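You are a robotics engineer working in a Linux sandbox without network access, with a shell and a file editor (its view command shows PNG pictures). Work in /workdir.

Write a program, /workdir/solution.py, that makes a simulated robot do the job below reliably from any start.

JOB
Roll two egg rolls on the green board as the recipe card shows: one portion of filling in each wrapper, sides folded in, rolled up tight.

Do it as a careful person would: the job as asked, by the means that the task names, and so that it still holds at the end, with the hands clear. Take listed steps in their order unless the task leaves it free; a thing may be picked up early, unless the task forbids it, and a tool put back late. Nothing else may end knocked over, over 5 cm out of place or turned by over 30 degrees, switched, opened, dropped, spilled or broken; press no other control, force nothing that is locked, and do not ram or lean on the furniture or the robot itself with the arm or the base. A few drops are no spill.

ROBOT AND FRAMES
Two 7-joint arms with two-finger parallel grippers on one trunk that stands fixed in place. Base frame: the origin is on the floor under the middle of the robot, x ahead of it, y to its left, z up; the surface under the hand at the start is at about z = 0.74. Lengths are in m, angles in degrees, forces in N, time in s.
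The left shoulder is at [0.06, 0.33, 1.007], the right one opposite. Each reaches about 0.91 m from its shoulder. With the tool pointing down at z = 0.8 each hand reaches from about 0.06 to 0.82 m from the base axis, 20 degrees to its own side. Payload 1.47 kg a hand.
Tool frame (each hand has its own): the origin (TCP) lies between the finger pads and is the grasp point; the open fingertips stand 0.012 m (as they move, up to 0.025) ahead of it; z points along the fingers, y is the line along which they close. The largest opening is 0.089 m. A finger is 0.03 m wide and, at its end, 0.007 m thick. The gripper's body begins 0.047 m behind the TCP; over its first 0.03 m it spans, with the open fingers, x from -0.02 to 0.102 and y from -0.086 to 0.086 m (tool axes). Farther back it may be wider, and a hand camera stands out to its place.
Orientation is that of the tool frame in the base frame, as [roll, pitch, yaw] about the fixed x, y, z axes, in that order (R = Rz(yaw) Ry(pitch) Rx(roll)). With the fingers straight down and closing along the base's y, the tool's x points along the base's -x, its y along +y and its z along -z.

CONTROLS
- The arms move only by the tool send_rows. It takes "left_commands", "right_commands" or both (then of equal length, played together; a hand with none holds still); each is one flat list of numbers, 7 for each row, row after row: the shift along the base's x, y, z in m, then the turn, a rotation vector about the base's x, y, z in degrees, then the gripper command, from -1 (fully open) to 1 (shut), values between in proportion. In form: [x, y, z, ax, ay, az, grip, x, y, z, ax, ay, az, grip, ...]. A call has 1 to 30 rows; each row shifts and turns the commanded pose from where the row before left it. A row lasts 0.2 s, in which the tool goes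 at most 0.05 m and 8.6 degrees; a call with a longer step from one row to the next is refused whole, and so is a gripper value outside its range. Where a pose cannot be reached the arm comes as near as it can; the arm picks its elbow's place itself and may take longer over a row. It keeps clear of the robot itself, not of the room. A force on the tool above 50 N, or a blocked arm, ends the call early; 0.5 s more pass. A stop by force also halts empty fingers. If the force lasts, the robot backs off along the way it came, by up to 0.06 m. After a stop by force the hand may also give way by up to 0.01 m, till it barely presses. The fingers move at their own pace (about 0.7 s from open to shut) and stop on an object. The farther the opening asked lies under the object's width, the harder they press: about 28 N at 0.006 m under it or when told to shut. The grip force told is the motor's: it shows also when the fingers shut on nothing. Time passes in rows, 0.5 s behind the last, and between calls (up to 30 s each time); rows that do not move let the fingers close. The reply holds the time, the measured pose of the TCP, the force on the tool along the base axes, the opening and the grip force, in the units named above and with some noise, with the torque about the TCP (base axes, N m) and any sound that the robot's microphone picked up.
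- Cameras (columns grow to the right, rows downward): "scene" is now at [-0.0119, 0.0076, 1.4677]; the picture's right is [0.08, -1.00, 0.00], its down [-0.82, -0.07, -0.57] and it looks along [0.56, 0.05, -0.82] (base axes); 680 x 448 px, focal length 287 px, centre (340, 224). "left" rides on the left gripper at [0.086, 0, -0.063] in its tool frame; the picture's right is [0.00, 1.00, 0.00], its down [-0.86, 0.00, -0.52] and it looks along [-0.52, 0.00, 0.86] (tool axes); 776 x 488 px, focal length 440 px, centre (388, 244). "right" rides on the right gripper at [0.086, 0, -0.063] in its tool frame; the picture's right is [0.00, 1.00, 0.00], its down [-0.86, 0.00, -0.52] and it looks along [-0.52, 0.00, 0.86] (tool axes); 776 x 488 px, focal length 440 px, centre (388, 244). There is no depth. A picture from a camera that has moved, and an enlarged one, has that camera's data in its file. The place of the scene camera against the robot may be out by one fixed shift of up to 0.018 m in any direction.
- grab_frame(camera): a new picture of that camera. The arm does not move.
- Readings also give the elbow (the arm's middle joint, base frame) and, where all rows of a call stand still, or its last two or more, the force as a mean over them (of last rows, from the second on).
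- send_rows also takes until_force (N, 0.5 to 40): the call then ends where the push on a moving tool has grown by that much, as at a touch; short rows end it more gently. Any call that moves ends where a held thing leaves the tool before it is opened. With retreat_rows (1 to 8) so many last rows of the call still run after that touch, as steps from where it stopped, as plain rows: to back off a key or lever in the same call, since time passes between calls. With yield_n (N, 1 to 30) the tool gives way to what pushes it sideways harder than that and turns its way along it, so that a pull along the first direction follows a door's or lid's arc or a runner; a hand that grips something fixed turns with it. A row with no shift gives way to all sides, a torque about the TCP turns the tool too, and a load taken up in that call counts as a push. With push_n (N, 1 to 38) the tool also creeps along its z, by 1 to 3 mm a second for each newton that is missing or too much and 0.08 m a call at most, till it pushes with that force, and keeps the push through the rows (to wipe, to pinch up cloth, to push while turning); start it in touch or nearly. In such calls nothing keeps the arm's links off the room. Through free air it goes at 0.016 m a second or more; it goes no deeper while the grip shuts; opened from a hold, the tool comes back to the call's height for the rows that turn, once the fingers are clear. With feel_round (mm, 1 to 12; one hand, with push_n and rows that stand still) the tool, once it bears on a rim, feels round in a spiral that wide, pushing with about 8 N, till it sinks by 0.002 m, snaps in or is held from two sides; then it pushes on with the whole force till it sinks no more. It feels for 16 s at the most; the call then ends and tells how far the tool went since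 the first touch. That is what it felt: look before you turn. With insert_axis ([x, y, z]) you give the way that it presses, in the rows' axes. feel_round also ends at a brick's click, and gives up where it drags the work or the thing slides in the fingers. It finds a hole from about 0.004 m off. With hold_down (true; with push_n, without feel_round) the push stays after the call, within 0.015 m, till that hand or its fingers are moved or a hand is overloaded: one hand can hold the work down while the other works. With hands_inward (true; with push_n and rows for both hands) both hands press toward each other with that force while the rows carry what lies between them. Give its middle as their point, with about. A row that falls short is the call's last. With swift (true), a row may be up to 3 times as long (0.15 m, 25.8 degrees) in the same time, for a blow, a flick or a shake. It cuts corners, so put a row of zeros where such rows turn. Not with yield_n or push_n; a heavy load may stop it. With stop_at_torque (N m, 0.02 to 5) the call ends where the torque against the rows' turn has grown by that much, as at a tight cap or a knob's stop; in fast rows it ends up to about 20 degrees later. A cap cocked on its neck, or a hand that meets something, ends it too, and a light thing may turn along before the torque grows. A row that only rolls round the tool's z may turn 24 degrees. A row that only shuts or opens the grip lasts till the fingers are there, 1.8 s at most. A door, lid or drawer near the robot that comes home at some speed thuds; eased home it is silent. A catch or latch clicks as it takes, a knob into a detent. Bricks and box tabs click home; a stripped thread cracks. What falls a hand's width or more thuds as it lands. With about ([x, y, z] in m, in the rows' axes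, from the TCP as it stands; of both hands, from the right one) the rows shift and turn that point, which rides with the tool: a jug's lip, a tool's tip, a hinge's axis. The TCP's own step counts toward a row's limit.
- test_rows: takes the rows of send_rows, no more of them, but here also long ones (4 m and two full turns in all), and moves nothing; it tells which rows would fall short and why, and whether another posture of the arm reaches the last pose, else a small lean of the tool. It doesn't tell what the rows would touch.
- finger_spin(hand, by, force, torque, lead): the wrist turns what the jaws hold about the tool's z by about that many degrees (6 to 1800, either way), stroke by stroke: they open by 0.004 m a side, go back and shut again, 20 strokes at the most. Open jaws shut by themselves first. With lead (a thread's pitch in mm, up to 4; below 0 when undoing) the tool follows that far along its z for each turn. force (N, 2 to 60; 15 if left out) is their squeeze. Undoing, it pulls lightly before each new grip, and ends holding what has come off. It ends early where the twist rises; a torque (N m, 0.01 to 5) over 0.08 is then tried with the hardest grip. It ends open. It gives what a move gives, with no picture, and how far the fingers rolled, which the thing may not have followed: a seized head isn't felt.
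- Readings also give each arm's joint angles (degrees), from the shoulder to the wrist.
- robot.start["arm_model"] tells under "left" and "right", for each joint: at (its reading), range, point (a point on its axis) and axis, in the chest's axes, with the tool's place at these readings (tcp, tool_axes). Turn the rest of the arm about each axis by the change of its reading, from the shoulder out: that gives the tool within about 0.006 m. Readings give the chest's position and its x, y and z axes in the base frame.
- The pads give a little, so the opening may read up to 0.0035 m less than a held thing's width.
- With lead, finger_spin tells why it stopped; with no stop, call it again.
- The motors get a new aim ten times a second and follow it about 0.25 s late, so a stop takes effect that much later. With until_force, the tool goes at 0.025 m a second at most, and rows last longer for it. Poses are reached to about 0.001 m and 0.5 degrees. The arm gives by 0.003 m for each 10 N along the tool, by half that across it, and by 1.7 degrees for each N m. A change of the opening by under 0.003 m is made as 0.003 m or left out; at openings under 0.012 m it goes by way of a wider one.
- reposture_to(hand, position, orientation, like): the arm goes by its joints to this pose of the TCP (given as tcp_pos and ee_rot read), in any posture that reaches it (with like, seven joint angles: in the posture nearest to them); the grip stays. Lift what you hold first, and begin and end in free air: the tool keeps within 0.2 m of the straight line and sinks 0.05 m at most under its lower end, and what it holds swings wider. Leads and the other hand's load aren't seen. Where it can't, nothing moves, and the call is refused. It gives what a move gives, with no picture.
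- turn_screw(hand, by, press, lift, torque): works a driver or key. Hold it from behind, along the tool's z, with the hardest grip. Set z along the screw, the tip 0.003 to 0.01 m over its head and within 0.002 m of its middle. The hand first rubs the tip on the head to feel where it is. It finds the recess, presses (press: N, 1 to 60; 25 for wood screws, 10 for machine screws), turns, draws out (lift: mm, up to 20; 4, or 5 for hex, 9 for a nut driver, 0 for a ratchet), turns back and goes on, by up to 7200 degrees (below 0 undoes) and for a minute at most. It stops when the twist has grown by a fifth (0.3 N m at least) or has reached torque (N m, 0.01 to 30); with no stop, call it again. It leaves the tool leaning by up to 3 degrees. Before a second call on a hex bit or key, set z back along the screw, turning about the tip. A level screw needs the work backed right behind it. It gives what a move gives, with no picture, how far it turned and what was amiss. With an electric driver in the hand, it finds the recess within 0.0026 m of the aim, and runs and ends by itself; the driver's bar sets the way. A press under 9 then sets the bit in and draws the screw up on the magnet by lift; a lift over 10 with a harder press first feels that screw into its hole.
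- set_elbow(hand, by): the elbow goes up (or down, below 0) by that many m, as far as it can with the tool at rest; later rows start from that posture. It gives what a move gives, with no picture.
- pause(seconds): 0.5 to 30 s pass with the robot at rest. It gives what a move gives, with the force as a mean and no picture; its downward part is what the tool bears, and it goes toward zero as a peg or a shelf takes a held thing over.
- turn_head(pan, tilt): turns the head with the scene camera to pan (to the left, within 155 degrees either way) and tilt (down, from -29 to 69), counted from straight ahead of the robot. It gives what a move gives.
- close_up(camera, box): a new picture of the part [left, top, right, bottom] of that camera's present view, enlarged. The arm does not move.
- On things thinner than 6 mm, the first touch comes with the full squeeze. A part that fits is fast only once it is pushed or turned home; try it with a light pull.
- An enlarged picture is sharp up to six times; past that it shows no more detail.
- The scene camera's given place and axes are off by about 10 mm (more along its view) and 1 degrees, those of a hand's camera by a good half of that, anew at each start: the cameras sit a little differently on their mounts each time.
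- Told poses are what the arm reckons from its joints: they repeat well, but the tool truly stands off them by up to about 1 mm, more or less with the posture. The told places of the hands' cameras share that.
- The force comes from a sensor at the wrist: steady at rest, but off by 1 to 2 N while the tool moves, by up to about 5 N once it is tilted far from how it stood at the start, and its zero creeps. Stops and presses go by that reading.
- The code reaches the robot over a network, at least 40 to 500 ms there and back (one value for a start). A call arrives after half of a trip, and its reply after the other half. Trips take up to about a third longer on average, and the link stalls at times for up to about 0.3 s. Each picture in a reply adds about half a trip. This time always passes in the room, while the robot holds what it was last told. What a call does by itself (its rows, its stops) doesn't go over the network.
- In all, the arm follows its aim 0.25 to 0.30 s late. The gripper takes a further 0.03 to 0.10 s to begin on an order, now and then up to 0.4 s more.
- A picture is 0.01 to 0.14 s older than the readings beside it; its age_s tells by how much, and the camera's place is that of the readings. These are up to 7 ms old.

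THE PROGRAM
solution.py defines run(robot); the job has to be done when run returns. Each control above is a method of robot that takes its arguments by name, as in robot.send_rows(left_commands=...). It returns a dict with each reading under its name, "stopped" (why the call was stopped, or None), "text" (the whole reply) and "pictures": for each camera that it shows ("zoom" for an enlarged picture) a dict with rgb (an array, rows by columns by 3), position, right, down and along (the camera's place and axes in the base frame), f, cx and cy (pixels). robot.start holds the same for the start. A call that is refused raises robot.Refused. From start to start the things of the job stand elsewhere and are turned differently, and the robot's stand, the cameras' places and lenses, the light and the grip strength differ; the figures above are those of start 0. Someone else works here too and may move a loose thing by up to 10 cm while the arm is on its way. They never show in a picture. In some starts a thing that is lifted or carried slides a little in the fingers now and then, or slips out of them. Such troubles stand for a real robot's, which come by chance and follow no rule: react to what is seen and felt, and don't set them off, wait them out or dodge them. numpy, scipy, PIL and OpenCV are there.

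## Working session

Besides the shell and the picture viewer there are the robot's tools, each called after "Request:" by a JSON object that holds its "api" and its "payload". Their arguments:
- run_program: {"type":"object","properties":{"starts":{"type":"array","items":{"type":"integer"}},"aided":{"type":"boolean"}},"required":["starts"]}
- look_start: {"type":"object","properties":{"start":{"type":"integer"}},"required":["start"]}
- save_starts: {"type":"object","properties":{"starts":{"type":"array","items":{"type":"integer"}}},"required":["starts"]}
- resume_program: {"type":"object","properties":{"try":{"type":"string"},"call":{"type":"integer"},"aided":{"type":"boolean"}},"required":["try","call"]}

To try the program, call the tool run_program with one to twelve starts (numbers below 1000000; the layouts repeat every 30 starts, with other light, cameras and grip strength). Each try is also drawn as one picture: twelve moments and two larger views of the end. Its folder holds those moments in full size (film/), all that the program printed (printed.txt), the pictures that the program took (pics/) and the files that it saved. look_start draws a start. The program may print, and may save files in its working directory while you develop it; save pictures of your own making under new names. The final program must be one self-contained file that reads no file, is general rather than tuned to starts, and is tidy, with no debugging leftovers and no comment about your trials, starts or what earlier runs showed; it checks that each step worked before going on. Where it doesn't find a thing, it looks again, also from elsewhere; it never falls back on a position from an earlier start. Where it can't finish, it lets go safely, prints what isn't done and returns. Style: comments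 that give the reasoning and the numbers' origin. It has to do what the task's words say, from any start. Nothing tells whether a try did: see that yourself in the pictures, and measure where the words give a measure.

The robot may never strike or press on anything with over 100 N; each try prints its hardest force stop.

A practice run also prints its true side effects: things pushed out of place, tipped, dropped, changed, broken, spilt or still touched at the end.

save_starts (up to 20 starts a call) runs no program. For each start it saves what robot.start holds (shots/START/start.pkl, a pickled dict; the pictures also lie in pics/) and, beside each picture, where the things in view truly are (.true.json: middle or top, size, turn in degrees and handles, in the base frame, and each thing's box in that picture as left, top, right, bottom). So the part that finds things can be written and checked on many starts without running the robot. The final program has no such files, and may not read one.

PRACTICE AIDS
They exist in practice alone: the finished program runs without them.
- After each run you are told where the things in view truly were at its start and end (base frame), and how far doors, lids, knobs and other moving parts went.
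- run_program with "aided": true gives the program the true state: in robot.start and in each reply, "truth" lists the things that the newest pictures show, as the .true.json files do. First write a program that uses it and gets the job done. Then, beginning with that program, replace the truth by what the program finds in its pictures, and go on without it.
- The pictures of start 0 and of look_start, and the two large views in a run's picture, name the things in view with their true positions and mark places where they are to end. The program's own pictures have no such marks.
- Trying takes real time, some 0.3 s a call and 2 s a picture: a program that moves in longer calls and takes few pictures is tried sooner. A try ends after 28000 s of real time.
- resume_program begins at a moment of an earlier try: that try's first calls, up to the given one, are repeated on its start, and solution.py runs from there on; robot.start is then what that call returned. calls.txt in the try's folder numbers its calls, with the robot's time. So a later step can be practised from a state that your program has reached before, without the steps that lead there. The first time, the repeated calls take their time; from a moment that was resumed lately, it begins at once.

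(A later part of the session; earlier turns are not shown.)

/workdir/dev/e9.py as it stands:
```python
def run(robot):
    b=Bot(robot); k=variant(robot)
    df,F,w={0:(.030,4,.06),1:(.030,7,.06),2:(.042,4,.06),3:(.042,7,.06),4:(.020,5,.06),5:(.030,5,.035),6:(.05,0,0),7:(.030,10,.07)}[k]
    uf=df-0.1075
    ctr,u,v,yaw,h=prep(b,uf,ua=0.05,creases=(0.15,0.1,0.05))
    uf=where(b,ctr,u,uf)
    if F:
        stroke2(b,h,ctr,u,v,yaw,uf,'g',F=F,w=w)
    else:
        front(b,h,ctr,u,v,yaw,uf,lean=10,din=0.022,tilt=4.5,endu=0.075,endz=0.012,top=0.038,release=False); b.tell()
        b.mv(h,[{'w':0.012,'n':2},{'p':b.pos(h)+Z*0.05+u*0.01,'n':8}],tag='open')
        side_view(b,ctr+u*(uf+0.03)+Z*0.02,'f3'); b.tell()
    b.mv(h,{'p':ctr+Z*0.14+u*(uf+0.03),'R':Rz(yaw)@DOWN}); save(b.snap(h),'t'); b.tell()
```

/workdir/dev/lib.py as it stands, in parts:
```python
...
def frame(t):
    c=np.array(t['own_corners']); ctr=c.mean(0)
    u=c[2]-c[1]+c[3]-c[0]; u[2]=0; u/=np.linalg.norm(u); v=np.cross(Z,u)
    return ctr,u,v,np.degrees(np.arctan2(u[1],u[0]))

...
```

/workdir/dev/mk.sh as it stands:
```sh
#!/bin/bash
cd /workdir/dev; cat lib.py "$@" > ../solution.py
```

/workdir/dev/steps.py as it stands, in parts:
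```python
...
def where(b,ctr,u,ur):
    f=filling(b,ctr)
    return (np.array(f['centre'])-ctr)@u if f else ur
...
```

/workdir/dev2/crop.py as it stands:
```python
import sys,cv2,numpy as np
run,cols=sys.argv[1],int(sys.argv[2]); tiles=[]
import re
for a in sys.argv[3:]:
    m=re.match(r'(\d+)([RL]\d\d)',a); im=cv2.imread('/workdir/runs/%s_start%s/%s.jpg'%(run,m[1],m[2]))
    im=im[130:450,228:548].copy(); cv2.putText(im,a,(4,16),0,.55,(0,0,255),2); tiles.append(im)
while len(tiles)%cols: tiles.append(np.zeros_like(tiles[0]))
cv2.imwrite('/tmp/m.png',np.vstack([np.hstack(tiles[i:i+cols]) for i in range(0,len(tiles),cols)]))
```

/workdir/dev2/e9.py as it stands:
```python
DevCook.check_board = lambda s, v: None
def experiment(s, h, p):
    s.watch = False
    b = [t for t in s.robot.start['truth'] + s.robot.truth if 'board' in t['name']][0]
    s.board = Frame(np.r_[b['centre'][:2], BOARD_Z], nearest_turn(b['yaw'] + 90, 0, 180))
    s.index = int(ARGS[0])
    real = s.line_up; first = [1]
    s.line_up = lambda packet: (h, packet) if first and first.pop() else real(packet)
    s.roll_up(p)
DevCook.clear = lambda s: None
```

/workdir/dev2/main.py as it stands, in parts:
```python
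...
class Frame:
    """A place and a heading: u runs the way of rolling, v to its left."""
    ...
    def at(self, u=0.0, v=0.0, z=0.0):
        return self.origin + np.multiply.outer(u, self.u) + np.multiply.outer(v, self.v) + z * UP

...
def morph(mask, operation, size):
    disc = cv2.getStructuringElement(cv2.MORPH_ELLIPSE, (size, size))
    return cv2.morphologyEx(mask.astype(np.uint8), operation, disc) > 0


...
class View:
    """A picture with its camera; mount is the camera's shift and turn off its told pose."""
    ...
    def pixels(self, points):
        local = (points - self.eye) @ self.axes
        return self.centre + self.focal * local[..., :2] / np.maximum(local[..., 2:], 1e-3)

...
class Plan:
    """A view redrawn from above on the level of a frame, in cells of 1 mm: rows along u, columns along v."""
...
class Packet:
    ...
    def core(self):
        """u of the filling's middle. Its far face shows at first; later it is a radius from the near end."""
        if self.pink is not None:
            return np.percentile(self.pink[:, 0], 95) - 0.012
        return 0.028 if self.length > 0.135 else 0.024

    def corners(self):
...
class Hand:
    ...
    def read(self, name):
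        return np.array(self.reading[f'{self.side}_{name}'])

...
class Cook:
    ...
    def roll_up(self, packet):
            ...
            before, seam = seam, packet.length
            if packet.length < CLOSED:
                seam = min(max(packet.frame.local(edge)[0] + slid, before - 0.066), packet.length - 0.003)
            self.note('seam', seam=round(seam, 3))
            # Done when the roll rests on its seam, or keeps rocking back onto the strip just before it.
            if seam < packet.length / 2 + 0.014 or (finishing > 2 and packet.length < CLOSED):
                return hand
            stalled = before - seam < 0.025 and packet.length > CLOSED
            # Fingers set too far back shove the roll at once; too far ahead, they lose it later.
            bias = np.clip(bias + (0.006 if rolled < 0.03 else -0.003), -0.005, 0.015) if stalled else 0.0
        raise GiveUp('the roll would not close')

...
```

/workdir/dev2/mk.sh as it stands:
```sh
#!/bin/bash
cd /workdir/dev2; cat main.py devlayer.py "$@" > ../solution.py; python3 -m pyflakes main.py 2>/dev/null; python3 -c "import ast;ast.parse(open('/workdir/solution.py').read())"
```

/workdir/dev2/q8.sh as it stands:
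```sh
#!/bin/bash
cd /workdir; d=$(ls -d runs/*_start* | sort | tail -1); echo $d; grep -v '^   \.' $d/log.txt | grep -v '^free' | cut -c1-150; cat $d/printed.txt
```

View /tmp/m.png

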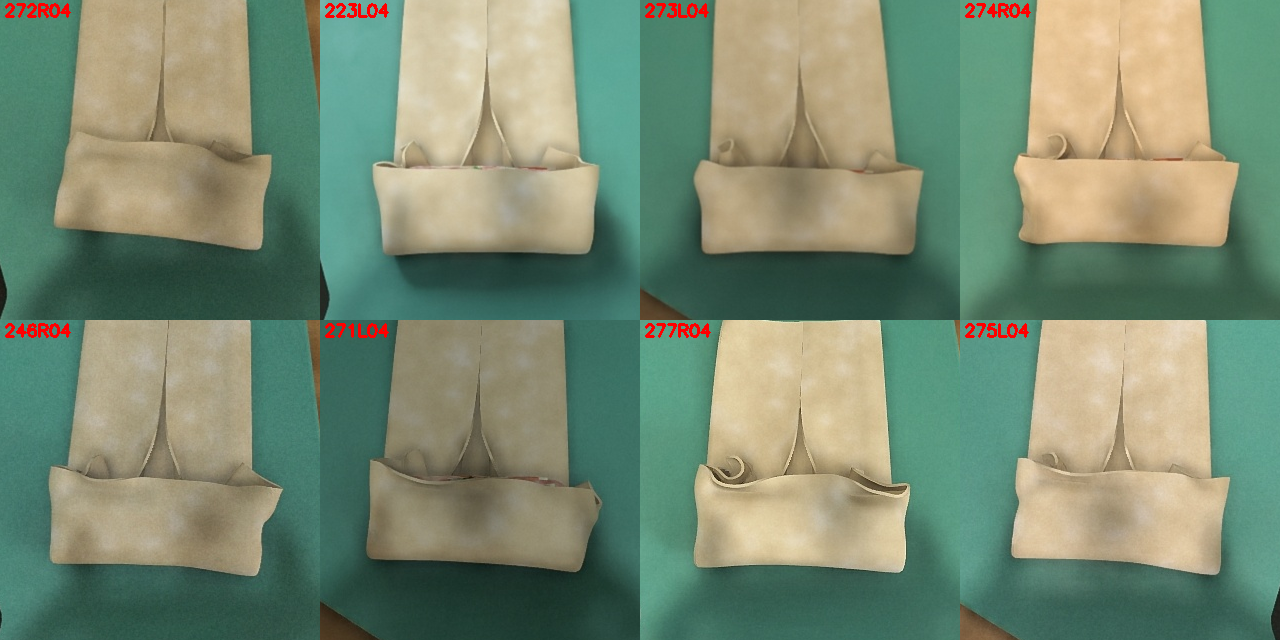

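```bash
cd /workdir/dev2; cat > second.py <<'EOF'
import re,glob,sys
import numpy as np
rows=[]
for f in sorted(sum([glob.glob(f'/workdir/runs/{r}_start*/log.txt') for r in sys.argv[1:]],[])):
    L=open(f).read().split('\n')
    last=None; st=[]; U=None; Pz=None
    for l in L:
        u=re.match(r'   \.\d+ t=\S+ \w n=\d+ U p=\[\S+, \S+, (\S+)\]',l)
        if u and not st: U=float(u[1])
        u=re.match(r'   \.\d+ t=\S+ \w n=\d+ P p=\[\S+, \S+, (\S+)\]',l)
        if u and not st: Pz=float(u[1])
        m=re.match(r'packet #(\d+) (\w+) at \[([-\d.]+), ([-\d.]+)\] yaw ([-\d.]+) L ([\d.]+) W ([\d.]+).*core \[([-\d.]+), ([-\d.]+)\] skew (\S+) tilt (\d+).*top ([\d.]+) open ([\d.]+)',l)
        if m:
            if st and last and 0.135<float(last[6])<0.185:
                touch=st[0][0]+(U-Pz) if Pz else st[0][0]
                rows.append((float(last[8]),'%s %s %s L %s W %s core %s t %3s %s touch %.0f -> L %s core %s t %s z %s N %s'%(f.split('/')[3][:3],f.split('/')[3][9:],last[2],last[6][2:],last[7][2:],last[8][2:],last[11],'P' if 'pink' in last[0] else ' ',1000*touch,m[6][2:],m[8][2:],m[11],' '.join('%.0f'%(1000*s[0]) for s in st),' '.join('%.0f'%s[2] for s in st)),float(last[6]),float(last[7])))
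            last=m; st=[]; Pz=None
        s=re.match(r'stroke #\d+ tcp (\S+) z (\S+) F (\S+) (\S+) (\S+) .*side (\S+)',l)
        if s: st.append((float(s[2]),float(s[3]),float(s[5]) or 1,float(s[6])))
for r in sorted(rows): print(r[1])
a=np.array([(r[0],r[2],r[3]) for r in rows if r[0]<0.04 and r[2]<0.17])
A=np.c_[np.ones(len(a)),a[:,1]-0.155]
c=np.linalg.lstsq(A,a[:,0],rcond=None)[0]; print(c,np.std(A@c-a[:,0]),np.std(a[:,0]),np.mean(a[:,1]-a[:,0]),np.std(a[:,1]-a[:,0]))
EOF
ls ../runs | cut -c1-3 | uniq -c | awk '$1>3' | tail -6; python3 second.py $(ls ../runs | cut -c1-3 | uniq -c | awk '$1>3{print $2}' | tail -3)
```

```text
     12 089
      6 092
      4 093
      4 095
     12 099
     12 106
099 277 R04 L 153 W 118 core 022 t 170   touch 30 -> L 093 core 023 t 9 z 28 26 26 19 18 N 9 12 11 11 13
099 250 R05 L 152 W 119 core 023 t 179   touch 30 -> L 090 core 023 t 2 z 28 27 27 19 19 N 10 13 9 12 13
099 248 R04 L 152 W 120 core 024 t 177   touch 29 -> L 093 core 024 t 6 z 27 26 25 18 18 N 9 11 11 13 13
106 182 R04 L 152 W 116 core 024 t 172   touch 29 -> L 093 core 022 t 1 z 28 27 24 20 20 N 9 12 10 12 15
106 274 L04 L 152 W 116 core 024 t 178   touch 30 -> L 090 core 023 t 4 z 28 27 27 20 20 N 9 12 10 12 14
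106 275 R04 L 153 W 118 core 024 t 175   touch 30 -> L 092 core 022 t 1 z 28 27 27 20 21 N 8 14 11 15 15
106 277 R04 L 154 W 116 core 024 t 177   touch 29 -> L 093 core 022 t 6 z 28 26 24 19 19 N 10 12 9 12 14
099 244 R04 L 154 W 116 core 025 t 178   touch 30 -> L 092 core 021 t 3 z 28 27 25 21 19 N 10 12 10 2 13
099 254 R04 L 154 W 120 core 025 t 178   touch 29 -> L 088 core 021 t 21 z 28 27 25 19 19 N 9 14 9 11 15
106 246 L04 L 152 W 118 core 025 t 178   touch 30 -> L 093 core 023 t 6 z 28 27 26 19 20 N 8 13 11 14 13
106 276 R04 L 153 W 119 core 025 t 177   touch 30 -> L 091 core 023 t 2 z 29 28 27 20 20 N 10 12 11 12 14
099 245 L04 L 155 W 119 core 026 t 171   touch 30 -> L 095 core 022 t 11 z 28 28 24 20 20 N 9 11 10 14 14
099 246 R04 L 153 W 114 core 026 t 179   touch 30 -> L 090 core 024 t 5 z 28 27 27 19 20 N 10 11 10 14 12
099 277 L04 L 157 W 118 core 026 t 162   touch 32 -> L 096 core 024 t 17 z 30 29 26 20 23 N 9 13 12 14 14
106 182 L04 L 156 W 117 core 026 t 178   touch 30 -> L 095 core 023 t 6 z 28 28 25 19 20 N 8 11 11 14 16
106 223 R04 L 153 W 116 core 026 t 179   touch 30 -> L 090 core 023 t 3 z 28 28 28 18 19 N 10 13 12 12 14
106 271 R04 L 154 W 116 core 026 t 177   touch 30 -> L 089 core 022 t 18 z 29 28 26 20 20 N 7 14 11 14 14
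106 273 R04 L 156 W 117 core 026 t 173   touch 31 -> L 094 core 022 t 7 z 29 27 25 20 20 N 8 12 10 13 14
106 277 L04 L 154 W 114 core 026 t 177   touch 31 -> L 094 core 022 t 22 z 30 28 29 21 22 N 9 12 13 13 14
099 244 L04 L 153 W 120 core 027 t 177   touch 30 -> L 093 core 023 t 1 z 28 28 26 20 20 N 12 12 12 12 14
099 246 L04 L 154 W 114 core 027 t 176   touch 29 -> L 093 core 024 t 4 z 28 28 27 18 19 N 8 12 11 13 13
099 248 L04 L 154 W 115 core 027 t 176   touch 30 -> L 092 core 024 t 5 z 28 28 27 19 20 N 12 11 12 13 15
099 270 L04 L 153 W 119 core 027 t 175   touch 30 -> L 092 core 023 t 8 z 28 28 27 19 19 N 8 12 11 13 14
099 270 R04 L 157 W 118 core 027 t 176   touch 30 -> L 094 core 023 t 12 z 29 28 25 20 19 N 11 12 9 12 16
106 275 L04 L 154 W 116 core 027 t 167   touch 30 -> L 094 core 023 t 11 z 29 28 25 20 21 N 9 11 11 14 16
099 249 L04 L 156 W 113 core 028 t 173   touch 30 -> L 092 core 023 t 1 z 29 27 27 20 20 N 8 12 11 11 14
099 252 R04 L 153 W 122 core 028 t 176   touch 30 -> L 092 core 022 t 13 z 29 28 25 19 19 N 9 13 13 12 14
106 246 R04 L 156 W 126 core 028 t 164   touch 30 -> L 100 core 024 t 5 z 29 28 24 20 22 N 10 12 11 14 13
106 272 R04 L 153 W 112 core 028 t 176   touch 30 -> L 094 core 024 t 0 z 29 27 26 18 20 N 9 10 11 13 15
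106 273 L04 L 161 W 123 core 028 t 156   touch 31 -> L 098 core 022 t 31 z 29 29 23 19 22 N 9 13 12 16 12
099 245 R04 L 158 W 128 core 029 t 149   touch 31 -> L 097 core 025 t 32 z 30 29 21 21 22 N 9 12 11 17 13
099 249 R04 L 157 W 119 core 029 t 175   touch 30 -> L 094 core 024 t 22 z 29 28 26 19 21 N 14 12 12 13 15
106 249 R04 L 157 W 119 core 029 t 179   touch 30 -> L 095 core 023 t 16 z 29 28 26 20 20 N 12 13 11 13 13
106 274 R04 L 160 W 122 core 029 t 162   touch 31 -> L 096 core 023 t 26 z 30 28 23 19 22 N 9 13 10 15 13
099 254 L04 L 160 W 120 core 03 t 177   touch 31 -> L 094 core 024 t 16 z 30 29 26 20 21 N 8 12 12 12 14
106 276 L04 L 155 W 115 core 03 t 178   touch 30 -> L 092 core 026 t 15 z 29 30 27 20 21 N 8 11 12 13 16
099 251 L04 L 162 W 121 core 031 t 157   touch 30 -> L 098 core 027 t 29 z 29 29 23 20 21 N 9 13 11 14 14
099 251 R04 L 160 W 119 core 031 t 161   touch 31 -> L 102 core 025 t 10 z 30 29 24 20 23 N 10 13 13 15 14
099 252 L05 L 160 W 120 core 031 t 159   touch 30 -> L 096 core 024 t 25 z 29 29 24 19 22 N 10 10 12 14 14
099 253 R04 L 159 W 120 core 031 t 155   touch 30 -> L 100 core 022 t 1 z 29 27 24 18 20 N 10 12 10 15 14
106 271 L04 L 156 W 126 core 031 t 169   touch 30 -> L 089 core 025 t 36 z 29 28 24 21 21 N 9 13 12 14 16
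099 250 L05 L 166 W 121 core 032 t 178 P touch 30 -> L 101 core 027 t 7 z 29 27 23 19 20 N 8 11 12 16 14
099 253 L05 L 160 W 116 core 032 t 160   touch 30 -> L 101 core 027 t 22 z 29 29 23 19 19 N 9 13 12 14 14
106 249 L04 L 165 W 132 core 032 t 159 P touch 31 -> L 124 core 031 t 31 z 29 28 20 17 17 N 8 12 10 13 13
106 223 L05 L 161 W 122 core 033 t 155   touch 31 -> L 097 core 027 t 31 z 30 29 24 19 21 N 10 11 12 13 15
106 272 L04 L 162 W 133 core 036 t 142   touch 30 -> L 164 core 049 t 178 z 25 14 14 N 4 12 12
106 272 L06 L 164 W 139 core 049 t 177 P touch 27 -> L 120 core 051 t 2 z 25 26 18 13 13 N 11 12 4 13 13
[0.02688097 0.67599195] 0.0016880107528155718 0.002958838606264391 0.1284782608695652 0.0020508654634905678
```

```bash
cd /workdir/dev2; ls ../runs/106_start250/pics | head -30; for f in t1 t2 t3 t4 t5 k9 k10; do echo "## $f"; head -12 $f.py | cut -c1-170; done; ls ../shots | wc -l; cat ../runs/106_start250/pics/$(ls ../runs/106_start250/pics | grep json | sed -n 12p) | head -c 700
```

```text
000_left.json
000_left.png
000_right.json
000_right.png
000_scene.json
000_scene.png
005_scene.json
005_scene.png
007_left.json
007_left.png
010_left.json
010_left.png
012_left.json
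012_left.png
016_right.json
016_right.png
019_right.json
019_right.png
021_right.json
021_right.png
025_left.json
025_left.png
029_right.json
029_right.png
039_left.json
039_left.png
042_scene.json
042_scene.png
044_right.json
044_right.png
## t1
import sys,pickle,json,glob,time
sys.path.insert(0,'/workdir/dev2')
from main import *
for s in sorted(glob.glob('/workdir/shots/*'),key=lambda x:int(x.split('/')[-1])):
    st=pickle.load(open(s+'/start.pkl','rb')); T=json.load(open(s+'/pics/000_scene.true.json'))['things']
    t0=time.time()
    plan=Plan(View(st['pictures']['scene']),Frame([0.52,0.05,0.752],0),(0.42,0.65))
    g=blobs(plan.board,20000); out=s.split('/')[-1]
    if g:
        b,size=plan.rectangle(g[0]); tb=[t for t in T if 'green' in t['name']][0]
        inside = cv2.fillConvexPoly(np.zeros(g[0].shape, np.uint8), hull(g[0]), 1) > 0
        sheets = blobs(morph(inside & ~g[0], cv2.MORPH_OPEN, 15), 30000)
## t2
import json,glob,sys,numpy as np,cv2
from main import *
import main
def load(f):
    p=json.load(open(f[:-4]+'.json')); p['rgb']=cv2.imread(f)[...,::-1]; return p
def truth(s):
    T=json.load(open(glob.glob(f'/workdir/shots/{s}/**/*scene*.true.json',recursive=True)[0])); T=T if isinstance(T,list) else T.get('things',T)
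    W=[]
    for t in T:
        if 'wrapper' in t['name']:
            c=np.array(t['own_corners']); u=c[2]+c[3]-c[0]-c[1]
            W.append(Frame(np.r_[c.mean(0)[:2],0.7523],np.degrees(np.arctan2(u[1],u[0]))))
## t3
from t2 import *
import os
def lg(rgb): return np.log(rgb.astype(float)+4)
for d in sorted(glob.glob('/workdir/runs/032_start*'),key=lambda x:int(x.split('start')[1])):
    s=int(d.split('start')[1]); W=truth(s); out=''
    for h,i in (('left',1),('right',0),('scene',0)):
        f=sorted(glob.glob(f'{d}/pics/*_{h}.png'))[2 if h!='scene' else 1]; v=View(load(f)); im=lg(v.picture['rgb'])
        t=np.linspace(-.1,.1,40)
        def samp(P):
            px=v.pixels(P).round().astype(int); ok=(px>=0).all(1)&(px[:,0]<im.shape[1])&(px[:,1]<im.shape[0]); c=im[px[ok,1],px[ok,0]]; c=c[c[:,1]>np.log(48)]
            return np.percentile(c[:,0]-c[:,1],[5,95]),np.percentile(c[:,1]-c[:,2],[5,95])
        B=samp(np.vstack([W[i].at(t,0*t+.125),W[i].at(t,0*t-.125)])); S=samp(np.vstack([W[i].at(t*.8,0*t+.05),W[i].at(t*.8,0*t-.05)]))
## t4
from t2 import *
def show(f,z=0.765):
    v=View(load(f)); c=v.ground(np.array([[388.,244.]]),z)[0]
    p=Plan(v,Frame(c,0),(0.16,0.16)); m,ex=p.pink_mask()
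    for b in blobs(morph(m,cv2.MORPH_OPEN,5),300):
        fr,s=p.rectangle(b); print(f[-28:],fr.origin.round(3),s.round(3),b.sum(),np.percentile(ex[b],85).round(2))
    u, w = np.meshgrid(*[np.arange(-h, h, 0.001) for h in p.half], indexing='ij')
    px=v.pixels(p.frame.at(u,w)).astype(np.float32)
    rgb=cv2.remap(np.ascontiguousarray(v.picture['rgb'][...,::-1]),px,None,cv2.INTER_LINEAR)
    g=lambda a: cv2.cvtColor(np.clip(a,0,255).astype(np.uint8),cv2.COLOR_GRAY2BGR)
    return np.hstack([rgb,g((p.pink+.1)*600),g(ex*900+60),g(m*255)])[::-1]
if __name__=='__main__':
## t5
import sys,time; sys.path.insert(0,'/workdir/dev2')
from main import *
class H: pass
c=Cook.__new__(Cook); c.hands=[]
for s in (1,-1):
    h=H(); h.sign=s; h.shoulder=np.array([0.06,0.33*s,1.007]); h.side='lr'[s<0]; c.hands.append(h)
for (x,y,yaw) in [(.501,.157,-5),(.6,.175,-4),(.568,.216,1),(.605,.18,-6),(.563,.224,-2),(.498,.109,7),(.498,.222,-8),(.388,.147,-4),(.529,.083,6),(.422,.028,-1),(.399,.1
    c.board=Frame([x,y,0.752],yaw); c.taken=[]; out=''
    for v,room in ((-0.125,(-0.18,-.115)),(0.125,(-.18,0.185))):
        p=H(); p.frame=c.board.moved(-0.1075,v); p.length=0.215
        t=time.time(); h,g=c.lane(p,room); out+=' | %s far %s near %s turn %d strain %.3f'%(h.side,c.board.local(g.at(0.215)).round(3),g.origin[:2].round(2),g.yaw-yaw,c.s
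        c.taken=[g.at(u,v) for u in (0.18,0.24) for v in (-.065,.065)]
## k9
from k6 import *
import re
from multiprocessing import Pool
def job(d):
    r=board_of(d); res=[]
    if not r: return res
    b,mounts,hb,size=r
    pics=sorted(glob.glob(d+'/pics/*t.png'))
    small={f:cv2.imread(f)[::16,::16].astype(int) for f in pics}
    for l in open(d+'/log.txt'):
        if not l.startswith('packet'): continue
        m=re.search(r'(\w\d\d) at (\[.*?\]) yaw (\S+) L (\S+)',l)
## k10
from k6 import *
d='/workdir/runs/088_start212'
b,mounts,hb,size=board_of(d)
table=HEAD_PLAN.carried(hb,b)
for pic,gs in (('255',[(b.moved(-0.134,0.003,30),0.21),(b.moved(0.053,-0.168),0.052)]),('305',[(b.moved(-0.134,0.003,30),0.21),(b.moved(0.053,-0.168),0.052),(b.moved(0.12
    v=View(load(d+'/pics/%s_scene'%pic)); v.shift(HEAD_PLAN,table)
    for g,L in gs:
        p=Packet(v,g,L); print(pic,p.frame.origin.round(3),round(p.frame.yaw,1),round(p.length,3),round(p.width,3),p.frame.at(p.length).round(3))
for pic in ('251','259','271','273','282','301','309','311','313'):
    v=View(load(d+'/pics/%s_left'%pic),mounts[0])
    try:
        p=Packet(v,b.moved(-0.134,0.003,30),0.21); print(pic,p.frame.origin.round(3),round(p.frame.yaw,1),round(p.length,3),round(p.width,3),round(p.core,3),p.frame.at(p.
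23
{"position": [0.4475, -0.1649, 0.9162], "right": [0.9953, 0.0962, 0.0009], "down": [0.0817, -0.8503, 0.52], "along": [0.0508, -0.5175, -0.8542], "f": 440.3, "cx": 388.0, "cy": 244.0, "age_s": 0.02}
```

```bash
cd /workdir/dev2; python3 - <<'EOF'
s=open('main.py').read()
s=s.replace('''        return 0.028 if self.length > 0.135 else 0.024
''','''        # The first stroke leaves it 0.128 from the far edge, however loosely the wrapper has come over.
        return 0.028 if self.length > 0.17 else max(self.length - 0.128, 0.024)
''')
s=s.replace('''            # Fingers set too far back shove the roll at once; too far ahead, they lose it later.
            bias = np.clip(bias + (0.006 if rolled < 0.03 else -0.003), -0.005, 0.015) if stalled else 0.0
''','''            # Fingers set too far back miss the roll or shove it at once; too far ahead, they lose it later.
            bias += 0.012 if rolled == 0 else 0.006 if rolled < 0.03 else -0.003
            bias = np.clip(bias, -0.005, 0.03) if stalled else 0.0
''')
open('main.py','w').write(s)
EOF
python3 r.py 106 272 L04 e9.py 1
cat > t6.py <<'EOF'
import json,sys,glob,numpy as np,cv2
from main import *
def load(f):
    p=json.load(open(f[:-4]+'.json')); p['rgb']=cv2.imread(f)[...,::-1]; return p
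def pm(p,win):
    smooth = cv2.GaussianBlur(np.where(p.lit, np.maximum(p.pink, -0.05), 0), (0, 0), 1.5)
    levels = np.clip((smooth + 0.1) * 500, 0, 255).astype(np.uint8)
    excess = (levels.astype(float) - cv2.medianBlur(levels, win)) / 500
    return (excess > 0.07) & p.lit, excess
def show(f,c=(0.53,-0.24,0.757)):
    v=View(load(f)); p=Plan(v,Frame(c,0),(0.16,0.16))
    px=v.pixels(p.frame.at(p.u,p.v)).astype(np.float32)
    rgb=cv2.remap(np.ascontiguousarray(v.picture['rgb'][...,::-1]),px,None,cv2.INTER_LINEAR)
    g=lambda a: cv2.cvtColor(np.clip(a,0,255).astype(np.uint8),cv2.COLOR_GRAY2BGR)
    return np.hstack([rgb]+[g(morph(pm(p,w)[0],cv2.MORPH_CLOSE,k)*255) for w,k in ((91,11),(131,11),(131,5))])[::-1,::-1]
if __name__=='__main__':
    d='/workdir/runs/106_start250/pics/'
    cv2.imwrite('/tmp/m.png',np.vstack([show(d+n+'.png') for n in ('005_scene','042_scene','044_right')]))
EOF
python3 t6.py
```

```text
try 106_start272 call 236
```

View /tmp/m.png

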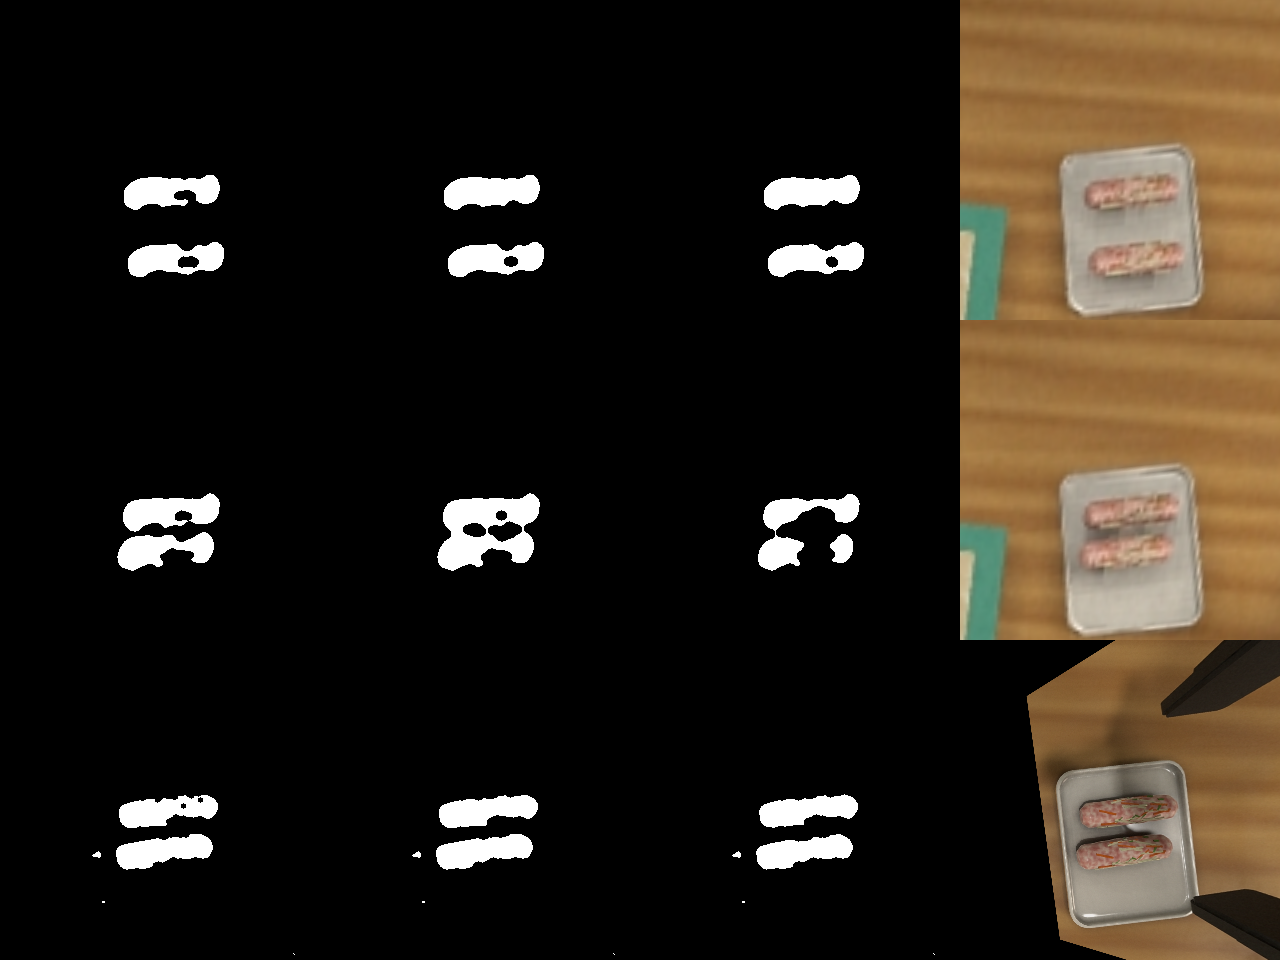

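Request:
{"api": "resume_program", "payload": {"try": "106_start272", "call": 236, "aided": true}}

```text
start 272: the program ran to its end; ended at 604 s after 81 calls; force stops 0; side effects: none; picture: runs/107_start272/film.png
truly, at the start (base frame, m): square wrapper middle [0.566, 0.341, 0.753], its own corners [[0.456, 0.447, 0.753], [0.46, 0.232, 0.753], [0.675, 0.236, 0.753], [0.671, 0.451, 0.753]], 100% lying open; square wrapper middle [0.571, 0.091, 0.753], its own corners [[0.461, 0.197, 0.753], [0.465, -0.018, 0.753], [0.68, -0.014, 0.753], [0.676, 0.201, 0.753]], 100% lying open; pork filling portion middle [0.496, -0.155, 0.756], turned -91.0 degrees; pork filling portion middle [0.566, -0.156, 0.756], turned -91.0 degrees; green rolling board middle [0.568, 0.216, 0.746], turned -89.0 degrees; mini egg roll middle [0.49, -0.566, 0.757], turned 0.0 degrees; rack leg middle [0.48, -0.7, 0.783], turned -90.0 degrees; mini egg roll middle [0.49, -0.514, 0.757], turned 0.0 degrees; mini egg roll middle [0.49, -0.462, 0.757], turned 0.0 degrees; rack leg middle [0.48, -0.74, 0.783], turned -90.0 degrees; mini egg roll middle [0.49, -0.41, 0.757], turned 0.0 degrees; small baking sheet middle [0.55, -0.488, 0.745], turned -90.0 degrees; mini egg roll middle [0.61, -0.566, 0.757], turned 0.0 degrees; mini egg roll middle [0.61, -0.514, 0.757], turned 0.0 degrees; leg block middle [0.48, -0.76, 0.75], turned -90.0 degrees; mini egg roll middle [0.61, -0.462, 0.757], turned 0.0 degrees
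truly, at the end (base frame, m): square wrapper middle [0.64, 0.142, 0.768], its own corners [[0.646, 0.195, 0.784], [0.594, 0.091, 0.783], [0.678, 0.118, 0.755], [0.678, 0.123, 0.755]], 19% lying open; square wrapper middle [0.663, 0.013, 0.77], its own corners [[0.681, 0.039, 0.76], [0.684, -0.021, 0.763], [0.662, 0.02, 0.753], [0.664, 0.027, 0.753]], 13% lying open; mini egg roll middle [0.49, -0.514, 0.757], turned 0.0 degrees; mini egg roll middle [0.49, -0.566, 0.757], turned 0.0 degrees; mini egg roll middle [0.49, -0.462, 0.757], turned 0.0 degrees; mini egg roll middle [0.49, -0.41, 0.757], turned 0.0 degrees; small baking sheet middle [0.55, -0.488, 0.745], turned -90.0 degrees; mini egg roll middle [0.61, -0.514, 0.757], turned 0.0 degrees; mini egg roll middle [0.61, -0.566, 0.757], turned 0.0 degrees; mini egg roll middle [0.61, -0.462, 0.757], turned 0.0 degrees; mini egg roll middle [0.61, -0.41, 0.757], turned 0.0 degrees
Not done: the wrapper is out of sight
```

```bash
cd /workdir/dev2; ./q8.sh | cut -c1-140; python3 crop.py 107 4 272R01 272R02 272R03 272R04 272R05 272R06 272R07 272R08
```

```text
runs/107_start272
== R
packet #1 R01 at [0.051, -0.001] yaw 30.7 L 0.162 W 0.133 tail 0.005 | core [0.036, 0.003] skew 4 tilt 142 | far [0.164, 0.005] top 0.035 op
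stroke #6 tcp -0.016 z 0.0291 F -1.3 1.2 9.6 contact -0.006 (0.010) side 0.024
stroke #7 tcp 0.026 z 0.0284 F 1.0 3.3 10.7 contact 0.025 (-0.001) side 0.025
stroke #8 tcp 0.064 z 0.0200 F 0.3 1.5 10.3 contact 0.040 (-0.025) side 0.001
stroke #9 tcp 0.100 z 0.0188 F -5.6 0.9 14.0 contact 0.056 (-0.043) side 0.009
abort #9 done=24 sliding=True
stroke #9 tcp 0.100 z 0.0188 F -5.6 0.9 14.0 contact 0.056 (-0.043) side 0.009
packet #13 R02 at [-0.03, 0.069] yaw 29.8 L 0.106 W 0.132 tail 0.003 | core [0.031, 0.001] skew 5 tilt 24 | far [0.108, 0.002] top 0.043 ope
seam #13 seam=0.106
stroke #18 tcp -0.019 z 0.0309 F -3.2 1.7 10.5 contact -0.006 (0.014) side 0.031
stroke #19 tcp 0.023 z 0.0336 F -0.7 -0.6 14.0 contact 0.038 (0.015) side -0.004
stroke #20 tcp 0.062 z 0.0275 F 1.2 1.3 7.4 contact 0.061 (-0.001) side 0.011
stroke #21 tcp 0.098 z 0.0185 F -2.5 0.2 8.2 contact 0.060 (-0.038) side 0.030
stroke #22 tcp 0.117 z 0.0171 F -5.0 0.1 11.9 contact 0.079 (-0.038) side 0.029
packet #26 R03 at [0.026, 0.094] yaw 29.8 L 0.078 W 0.141 tail 0.006 | core [0.026, 0.007] skew 5 tilt 121 | far [0.08, 0.003] top 0.042 ope
seam #26 seam=0.078
lane #26 left near [-0.001, -0.104] turn 3 strain 0.000
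packet #38 R04 at [-0.002, -0.094] yaw 8.1 L 0.079 W 0.138 tail 0.005 | core [0.024, 0.007] skew 1 tilt 120 | far [0.08, 0.006] top 0.041 op
stroke #43 tcp -0.017 z 0.0320 F -0.2 0.7 11.8 contact -0.001 (0.016) side 0.028
stroke #44 tcp 0.062 z 0.0231 F -2.4 1.1 13.8 contact 0.050 (-0.012) side 0.029
stroke #45 tcp 0.099 z 0.0192 F -6.8 0.4 19.1 contact 0.067 (-0.032) side 0.029
packet #49 R05 at [0.065, -0.146] yaw 15.6 L 0.030 W 0.243 tail -0.004 | core [0.013, -0.068] skew -15 tilt 155 | far [0.013, -0.053] top 0.
packet #51 R06 at [0.064, -0.192] yaw 1.6 L 0.058 W 0.098 tail 0.000 | core [0.031, -0.017] skew -1 tilt 155 | far [0.027, -0.002] top 0.039
ask head #53 
packet #57 R07 at [0.044, -0.138] yaw 38.5 L 0.037 W 0.240 tail -0.003 | core [0.058, 0.039] skew -63 tilt 144 | far [0.076, -0.007] top 0.0
ask head #61 
packet #65 R08 at [0.048, -0.18] yaw 0.7 L 0.055 W 0.186 tail 0.065 | core [0.047, -0.028] skew 0 tilt 155 | far [0.043, -0.014] top 0.039 o
ask head #69 
packet #73 R09 at [0.044, -0.14] yaw 37.7 L 0.036 W 0.233 tail -0.008 | core [0.058, 0.041] skew -63 tilt 144 | far [0.077, -0.004] top 0.04
ask head #77 
packet #81 R10 at [0.048, -0.182] yaw 1.2 L 0.056 W 0.186 tail 0.066 | core [0.047, -0.027] skew -0 tilt 155 | far [0.043, -0.013] top 0.039
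Not done: the wrapper is out of sight
Traceback (most recent call last):
  File "/workdir/dev2/crop.py", line 8, in <module>
    cv2.imwrite('/tmp/m.png',np.vstack([np.hstack(tiles[i:i+cols]) for i in range(0,len(tiles),cols)]))
                                        ~~~~~~~~~^^^^^^^^^^^^^^^^^
    return _nx.concatenate(arrs, 1, dtype=dtype, casting=casting)
           ~~~~~~~~~~~~~~~^^^^^^^^^^^^^^^^^^^^^^^^^^^^^^^^^^^^^^^
ValueError: all the input array dimensions except for the concatenation axis must match exactly, but along dimension 0, the array at index 0 has size 320 and the array at index 2 has size 318
```

View /tmp/m.png

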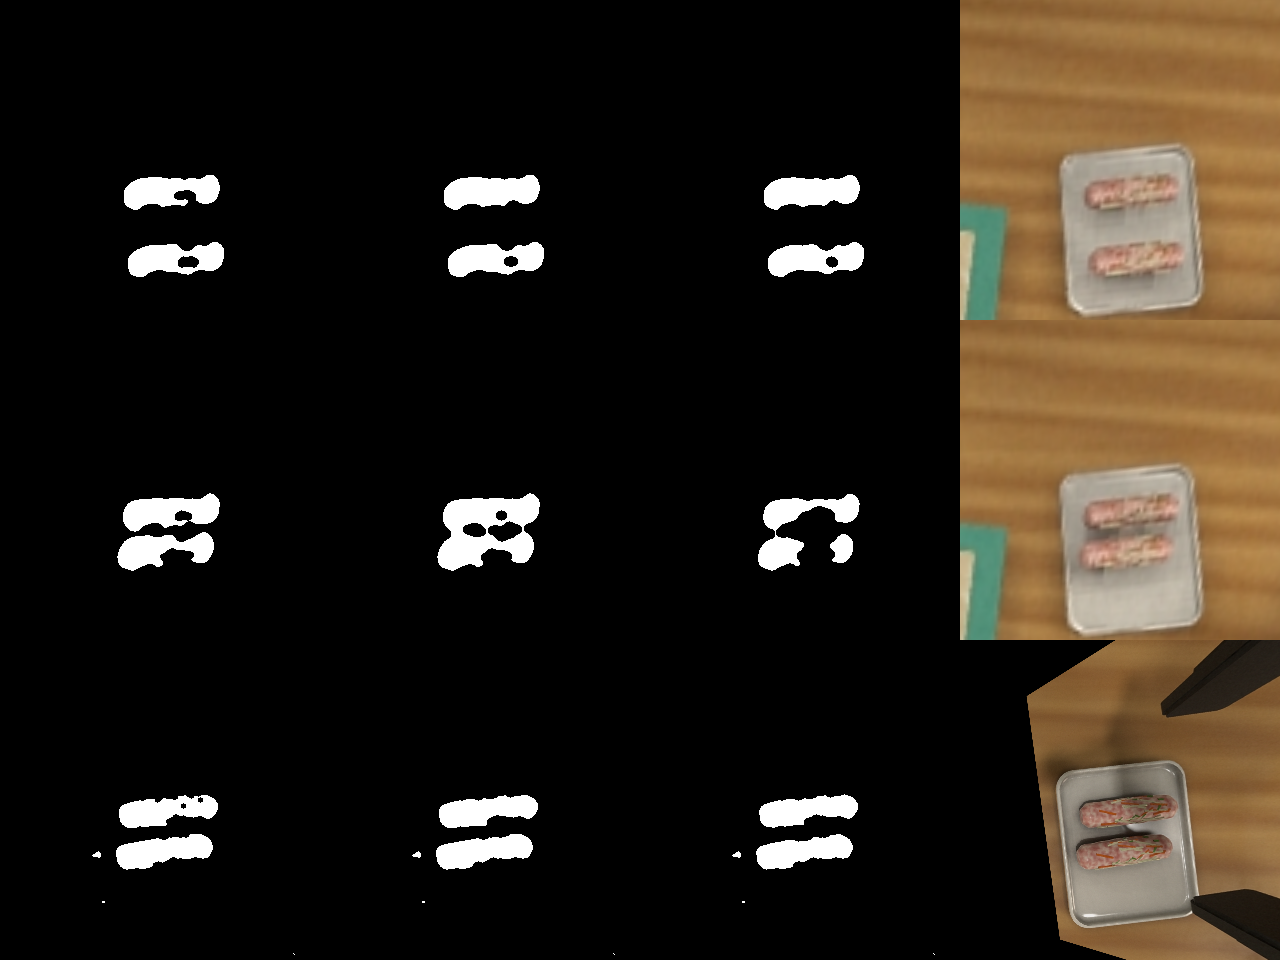

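```bash
cd /workdir/dev2; sed -i 's/im=im\[130:450,228:548\].copy()/im=cv2.resize(im[130:450,228:548],(320,320))/' crop.py; python3 crop.py 107 3 272R01 272R02 272R03 272R04 272R05 272R06; cp /tmp/m.png /tmp/m1.png; python3 crop.py 106 3 249L06 249L07 249L08; python3 -c "
import cv2,numpy as np
cv2.imwrite('/tmp/m.png',np.vstack([cv2.imread('/tmp/m1.png'),cv2.imread('/tmp/m.png')]))"; grep -E '^packet' ../runs/107_start272/log.txt | head -5 | sed -E 's/at \[[^]]*\] //' | cut -c1-220;  grep -E '^packet' ../runs/106_start249/log.txt | grep ' L0' | sed -E 's/at \[[^]]*\] //' | cut -c1-240
```

```text
packet #1 R01 yaw 30.7 L 0.162 W 0.133 tail 0.005 | core [0.036, 0.003] skew 4 tilt 142 | far [0.164, 0.005] top 0.035 open 0.41 ears [[0.024, 0.05, 0.013], [0.011, -0.068, 0.004]]
packet #13 R02 yaw 29.8 L 0.106 W 0.132 tail 0.003 | core [0.031, 0.001] skew 5 tilt 24 | far [0.108, 0.002] top 0.043 open 0.28 ears [[-0.02, 0.047, 0.007], [-0.011, -0.067, 0.006]]
packet #26 R03 yaw 29.8 L 0.078 W 0.141 tail 0.006 | core [0.026, 0.007] skew 5 tilt 121 | far [0.08, 0.003] top 0.042 open 0.21 ears [[-0.016, 0.048, 0.03], [-0.009, -0.07, 0.028]]
packet #38 R04 yaw 8.1 L 0.079 W 0.138 tail 0.005 | core [0.024, 0.007] skew 1 tilt 120 | far [0.08, 0.006] top 0.041 open 0.21 ears [[-0.014, 0.045, 0.03], [-0.005, -0.07, 0.029]]
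packet #49 R05 yaw 15.6 L 0.030 W 0.243 tail -0.004 | core [0.013, -0.068] skew -15 tilt 155 | far [0.013, -0.053] top 0.039 open 0.13 ears [[0.022, 0.025, 0.008], [0.008, -0.033, 0.011]]
packet #187 L01 yaw -8.2 L 0.206 W 0.106 tail -0.000 pink [0.007, 0.031] n775 | core [0.017, -0.0] skew 0 tilt 0 | far [0.206, -0.0] top 0.052 open 0.52 ears [[-0.013, 0.017, 0.049], [-0.012, -0.021, 0.052]]
packet #208 L02 yaw 17.5 L 0.211 W 0.104 tail 0.000 pink [0.011, 0.036] n1132 | core [0.024, -0.001] skew -0 tilt 0 | far [0.213, -0.002] top 0.053 open 0.52 ears [[-0.009, 0.021, 0.053], [-0.009, -0.02, 0.053]]
packet #217 L03 yaw 18.8 L 0.210 W 0.105 tail 0.000 pink [0.013, 0.038] n1008 | core [0.026, -0.0] skew -1 tilt 2 | far [0.212, -0.002] top 0.038 open 0.52 ears [[-0.025, 0.027, 0.031], [-0.022, -0.028, 0.038]]
packet #230 L04 yaw 16.5 L 0.165 W 0.132 tail 0.004 pink [0.037, 0.048] n805 | core [0.032, 0.001] skew 6 tilt 159 | far [0.167, 0.004] top 0.036 open 0.42 ears [[0.024, 0.054, 0.014], [0.022, -0.055, 0.008]]
packet #242 L05 yaw 16.5 L 0.124 W 0.119 tail 0.001 pink [0.007, 0.029] n432 | core [0.031, -0.002] skew 5 tilt 31 | far [0.126, -0.001] top 0.041 open 0.31 ears [[-0.018, 0.059, 0.001], [-0.009, -0.06, 0.004]]
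packet #255 L06 yaw 12.7 L 0.125 W 0.118 tail -0.000 | core [0.03, -0.002] skew 5 tilt 33 | far [0.126, -0.002] top 0.042 open 0.32 ears [[-0.016, 0.059, 0.001], [-0.009, -0.06, 0.004]]
packet #268 L07 yaw 11.1 L 0.077 W 0.144 tail -0.001 | core [0.027, 0.001] skew 7 tilt 149 | far [0.078, -0.005] top 0.040 open 0.2 ears [[-0.01, 0.058, 0.037], [0.004, -0.07, 0.031]]
packet #279 L08 yaw 11.1 L 0.060 W 0.133 tail -0.000 | core [0.031, 0.005] skew -1 tilt 22 | far [0.018, -0.005] top 0.038 open 0.16 ears [[0.0, 0.059, 0.001], [-0.004, -0.076, 0.01]]
packet #281 L09 yaw -8.3 L 0.050 W 0.126 tail 0.000 | core [0.026, 0.0] skew -2 tilt 175 | far [0.047, 0.001] top 0.043 open 0.13 ears [[0.014, 0.02, 0.029], [0.016, -0.044, 0.023]]
```

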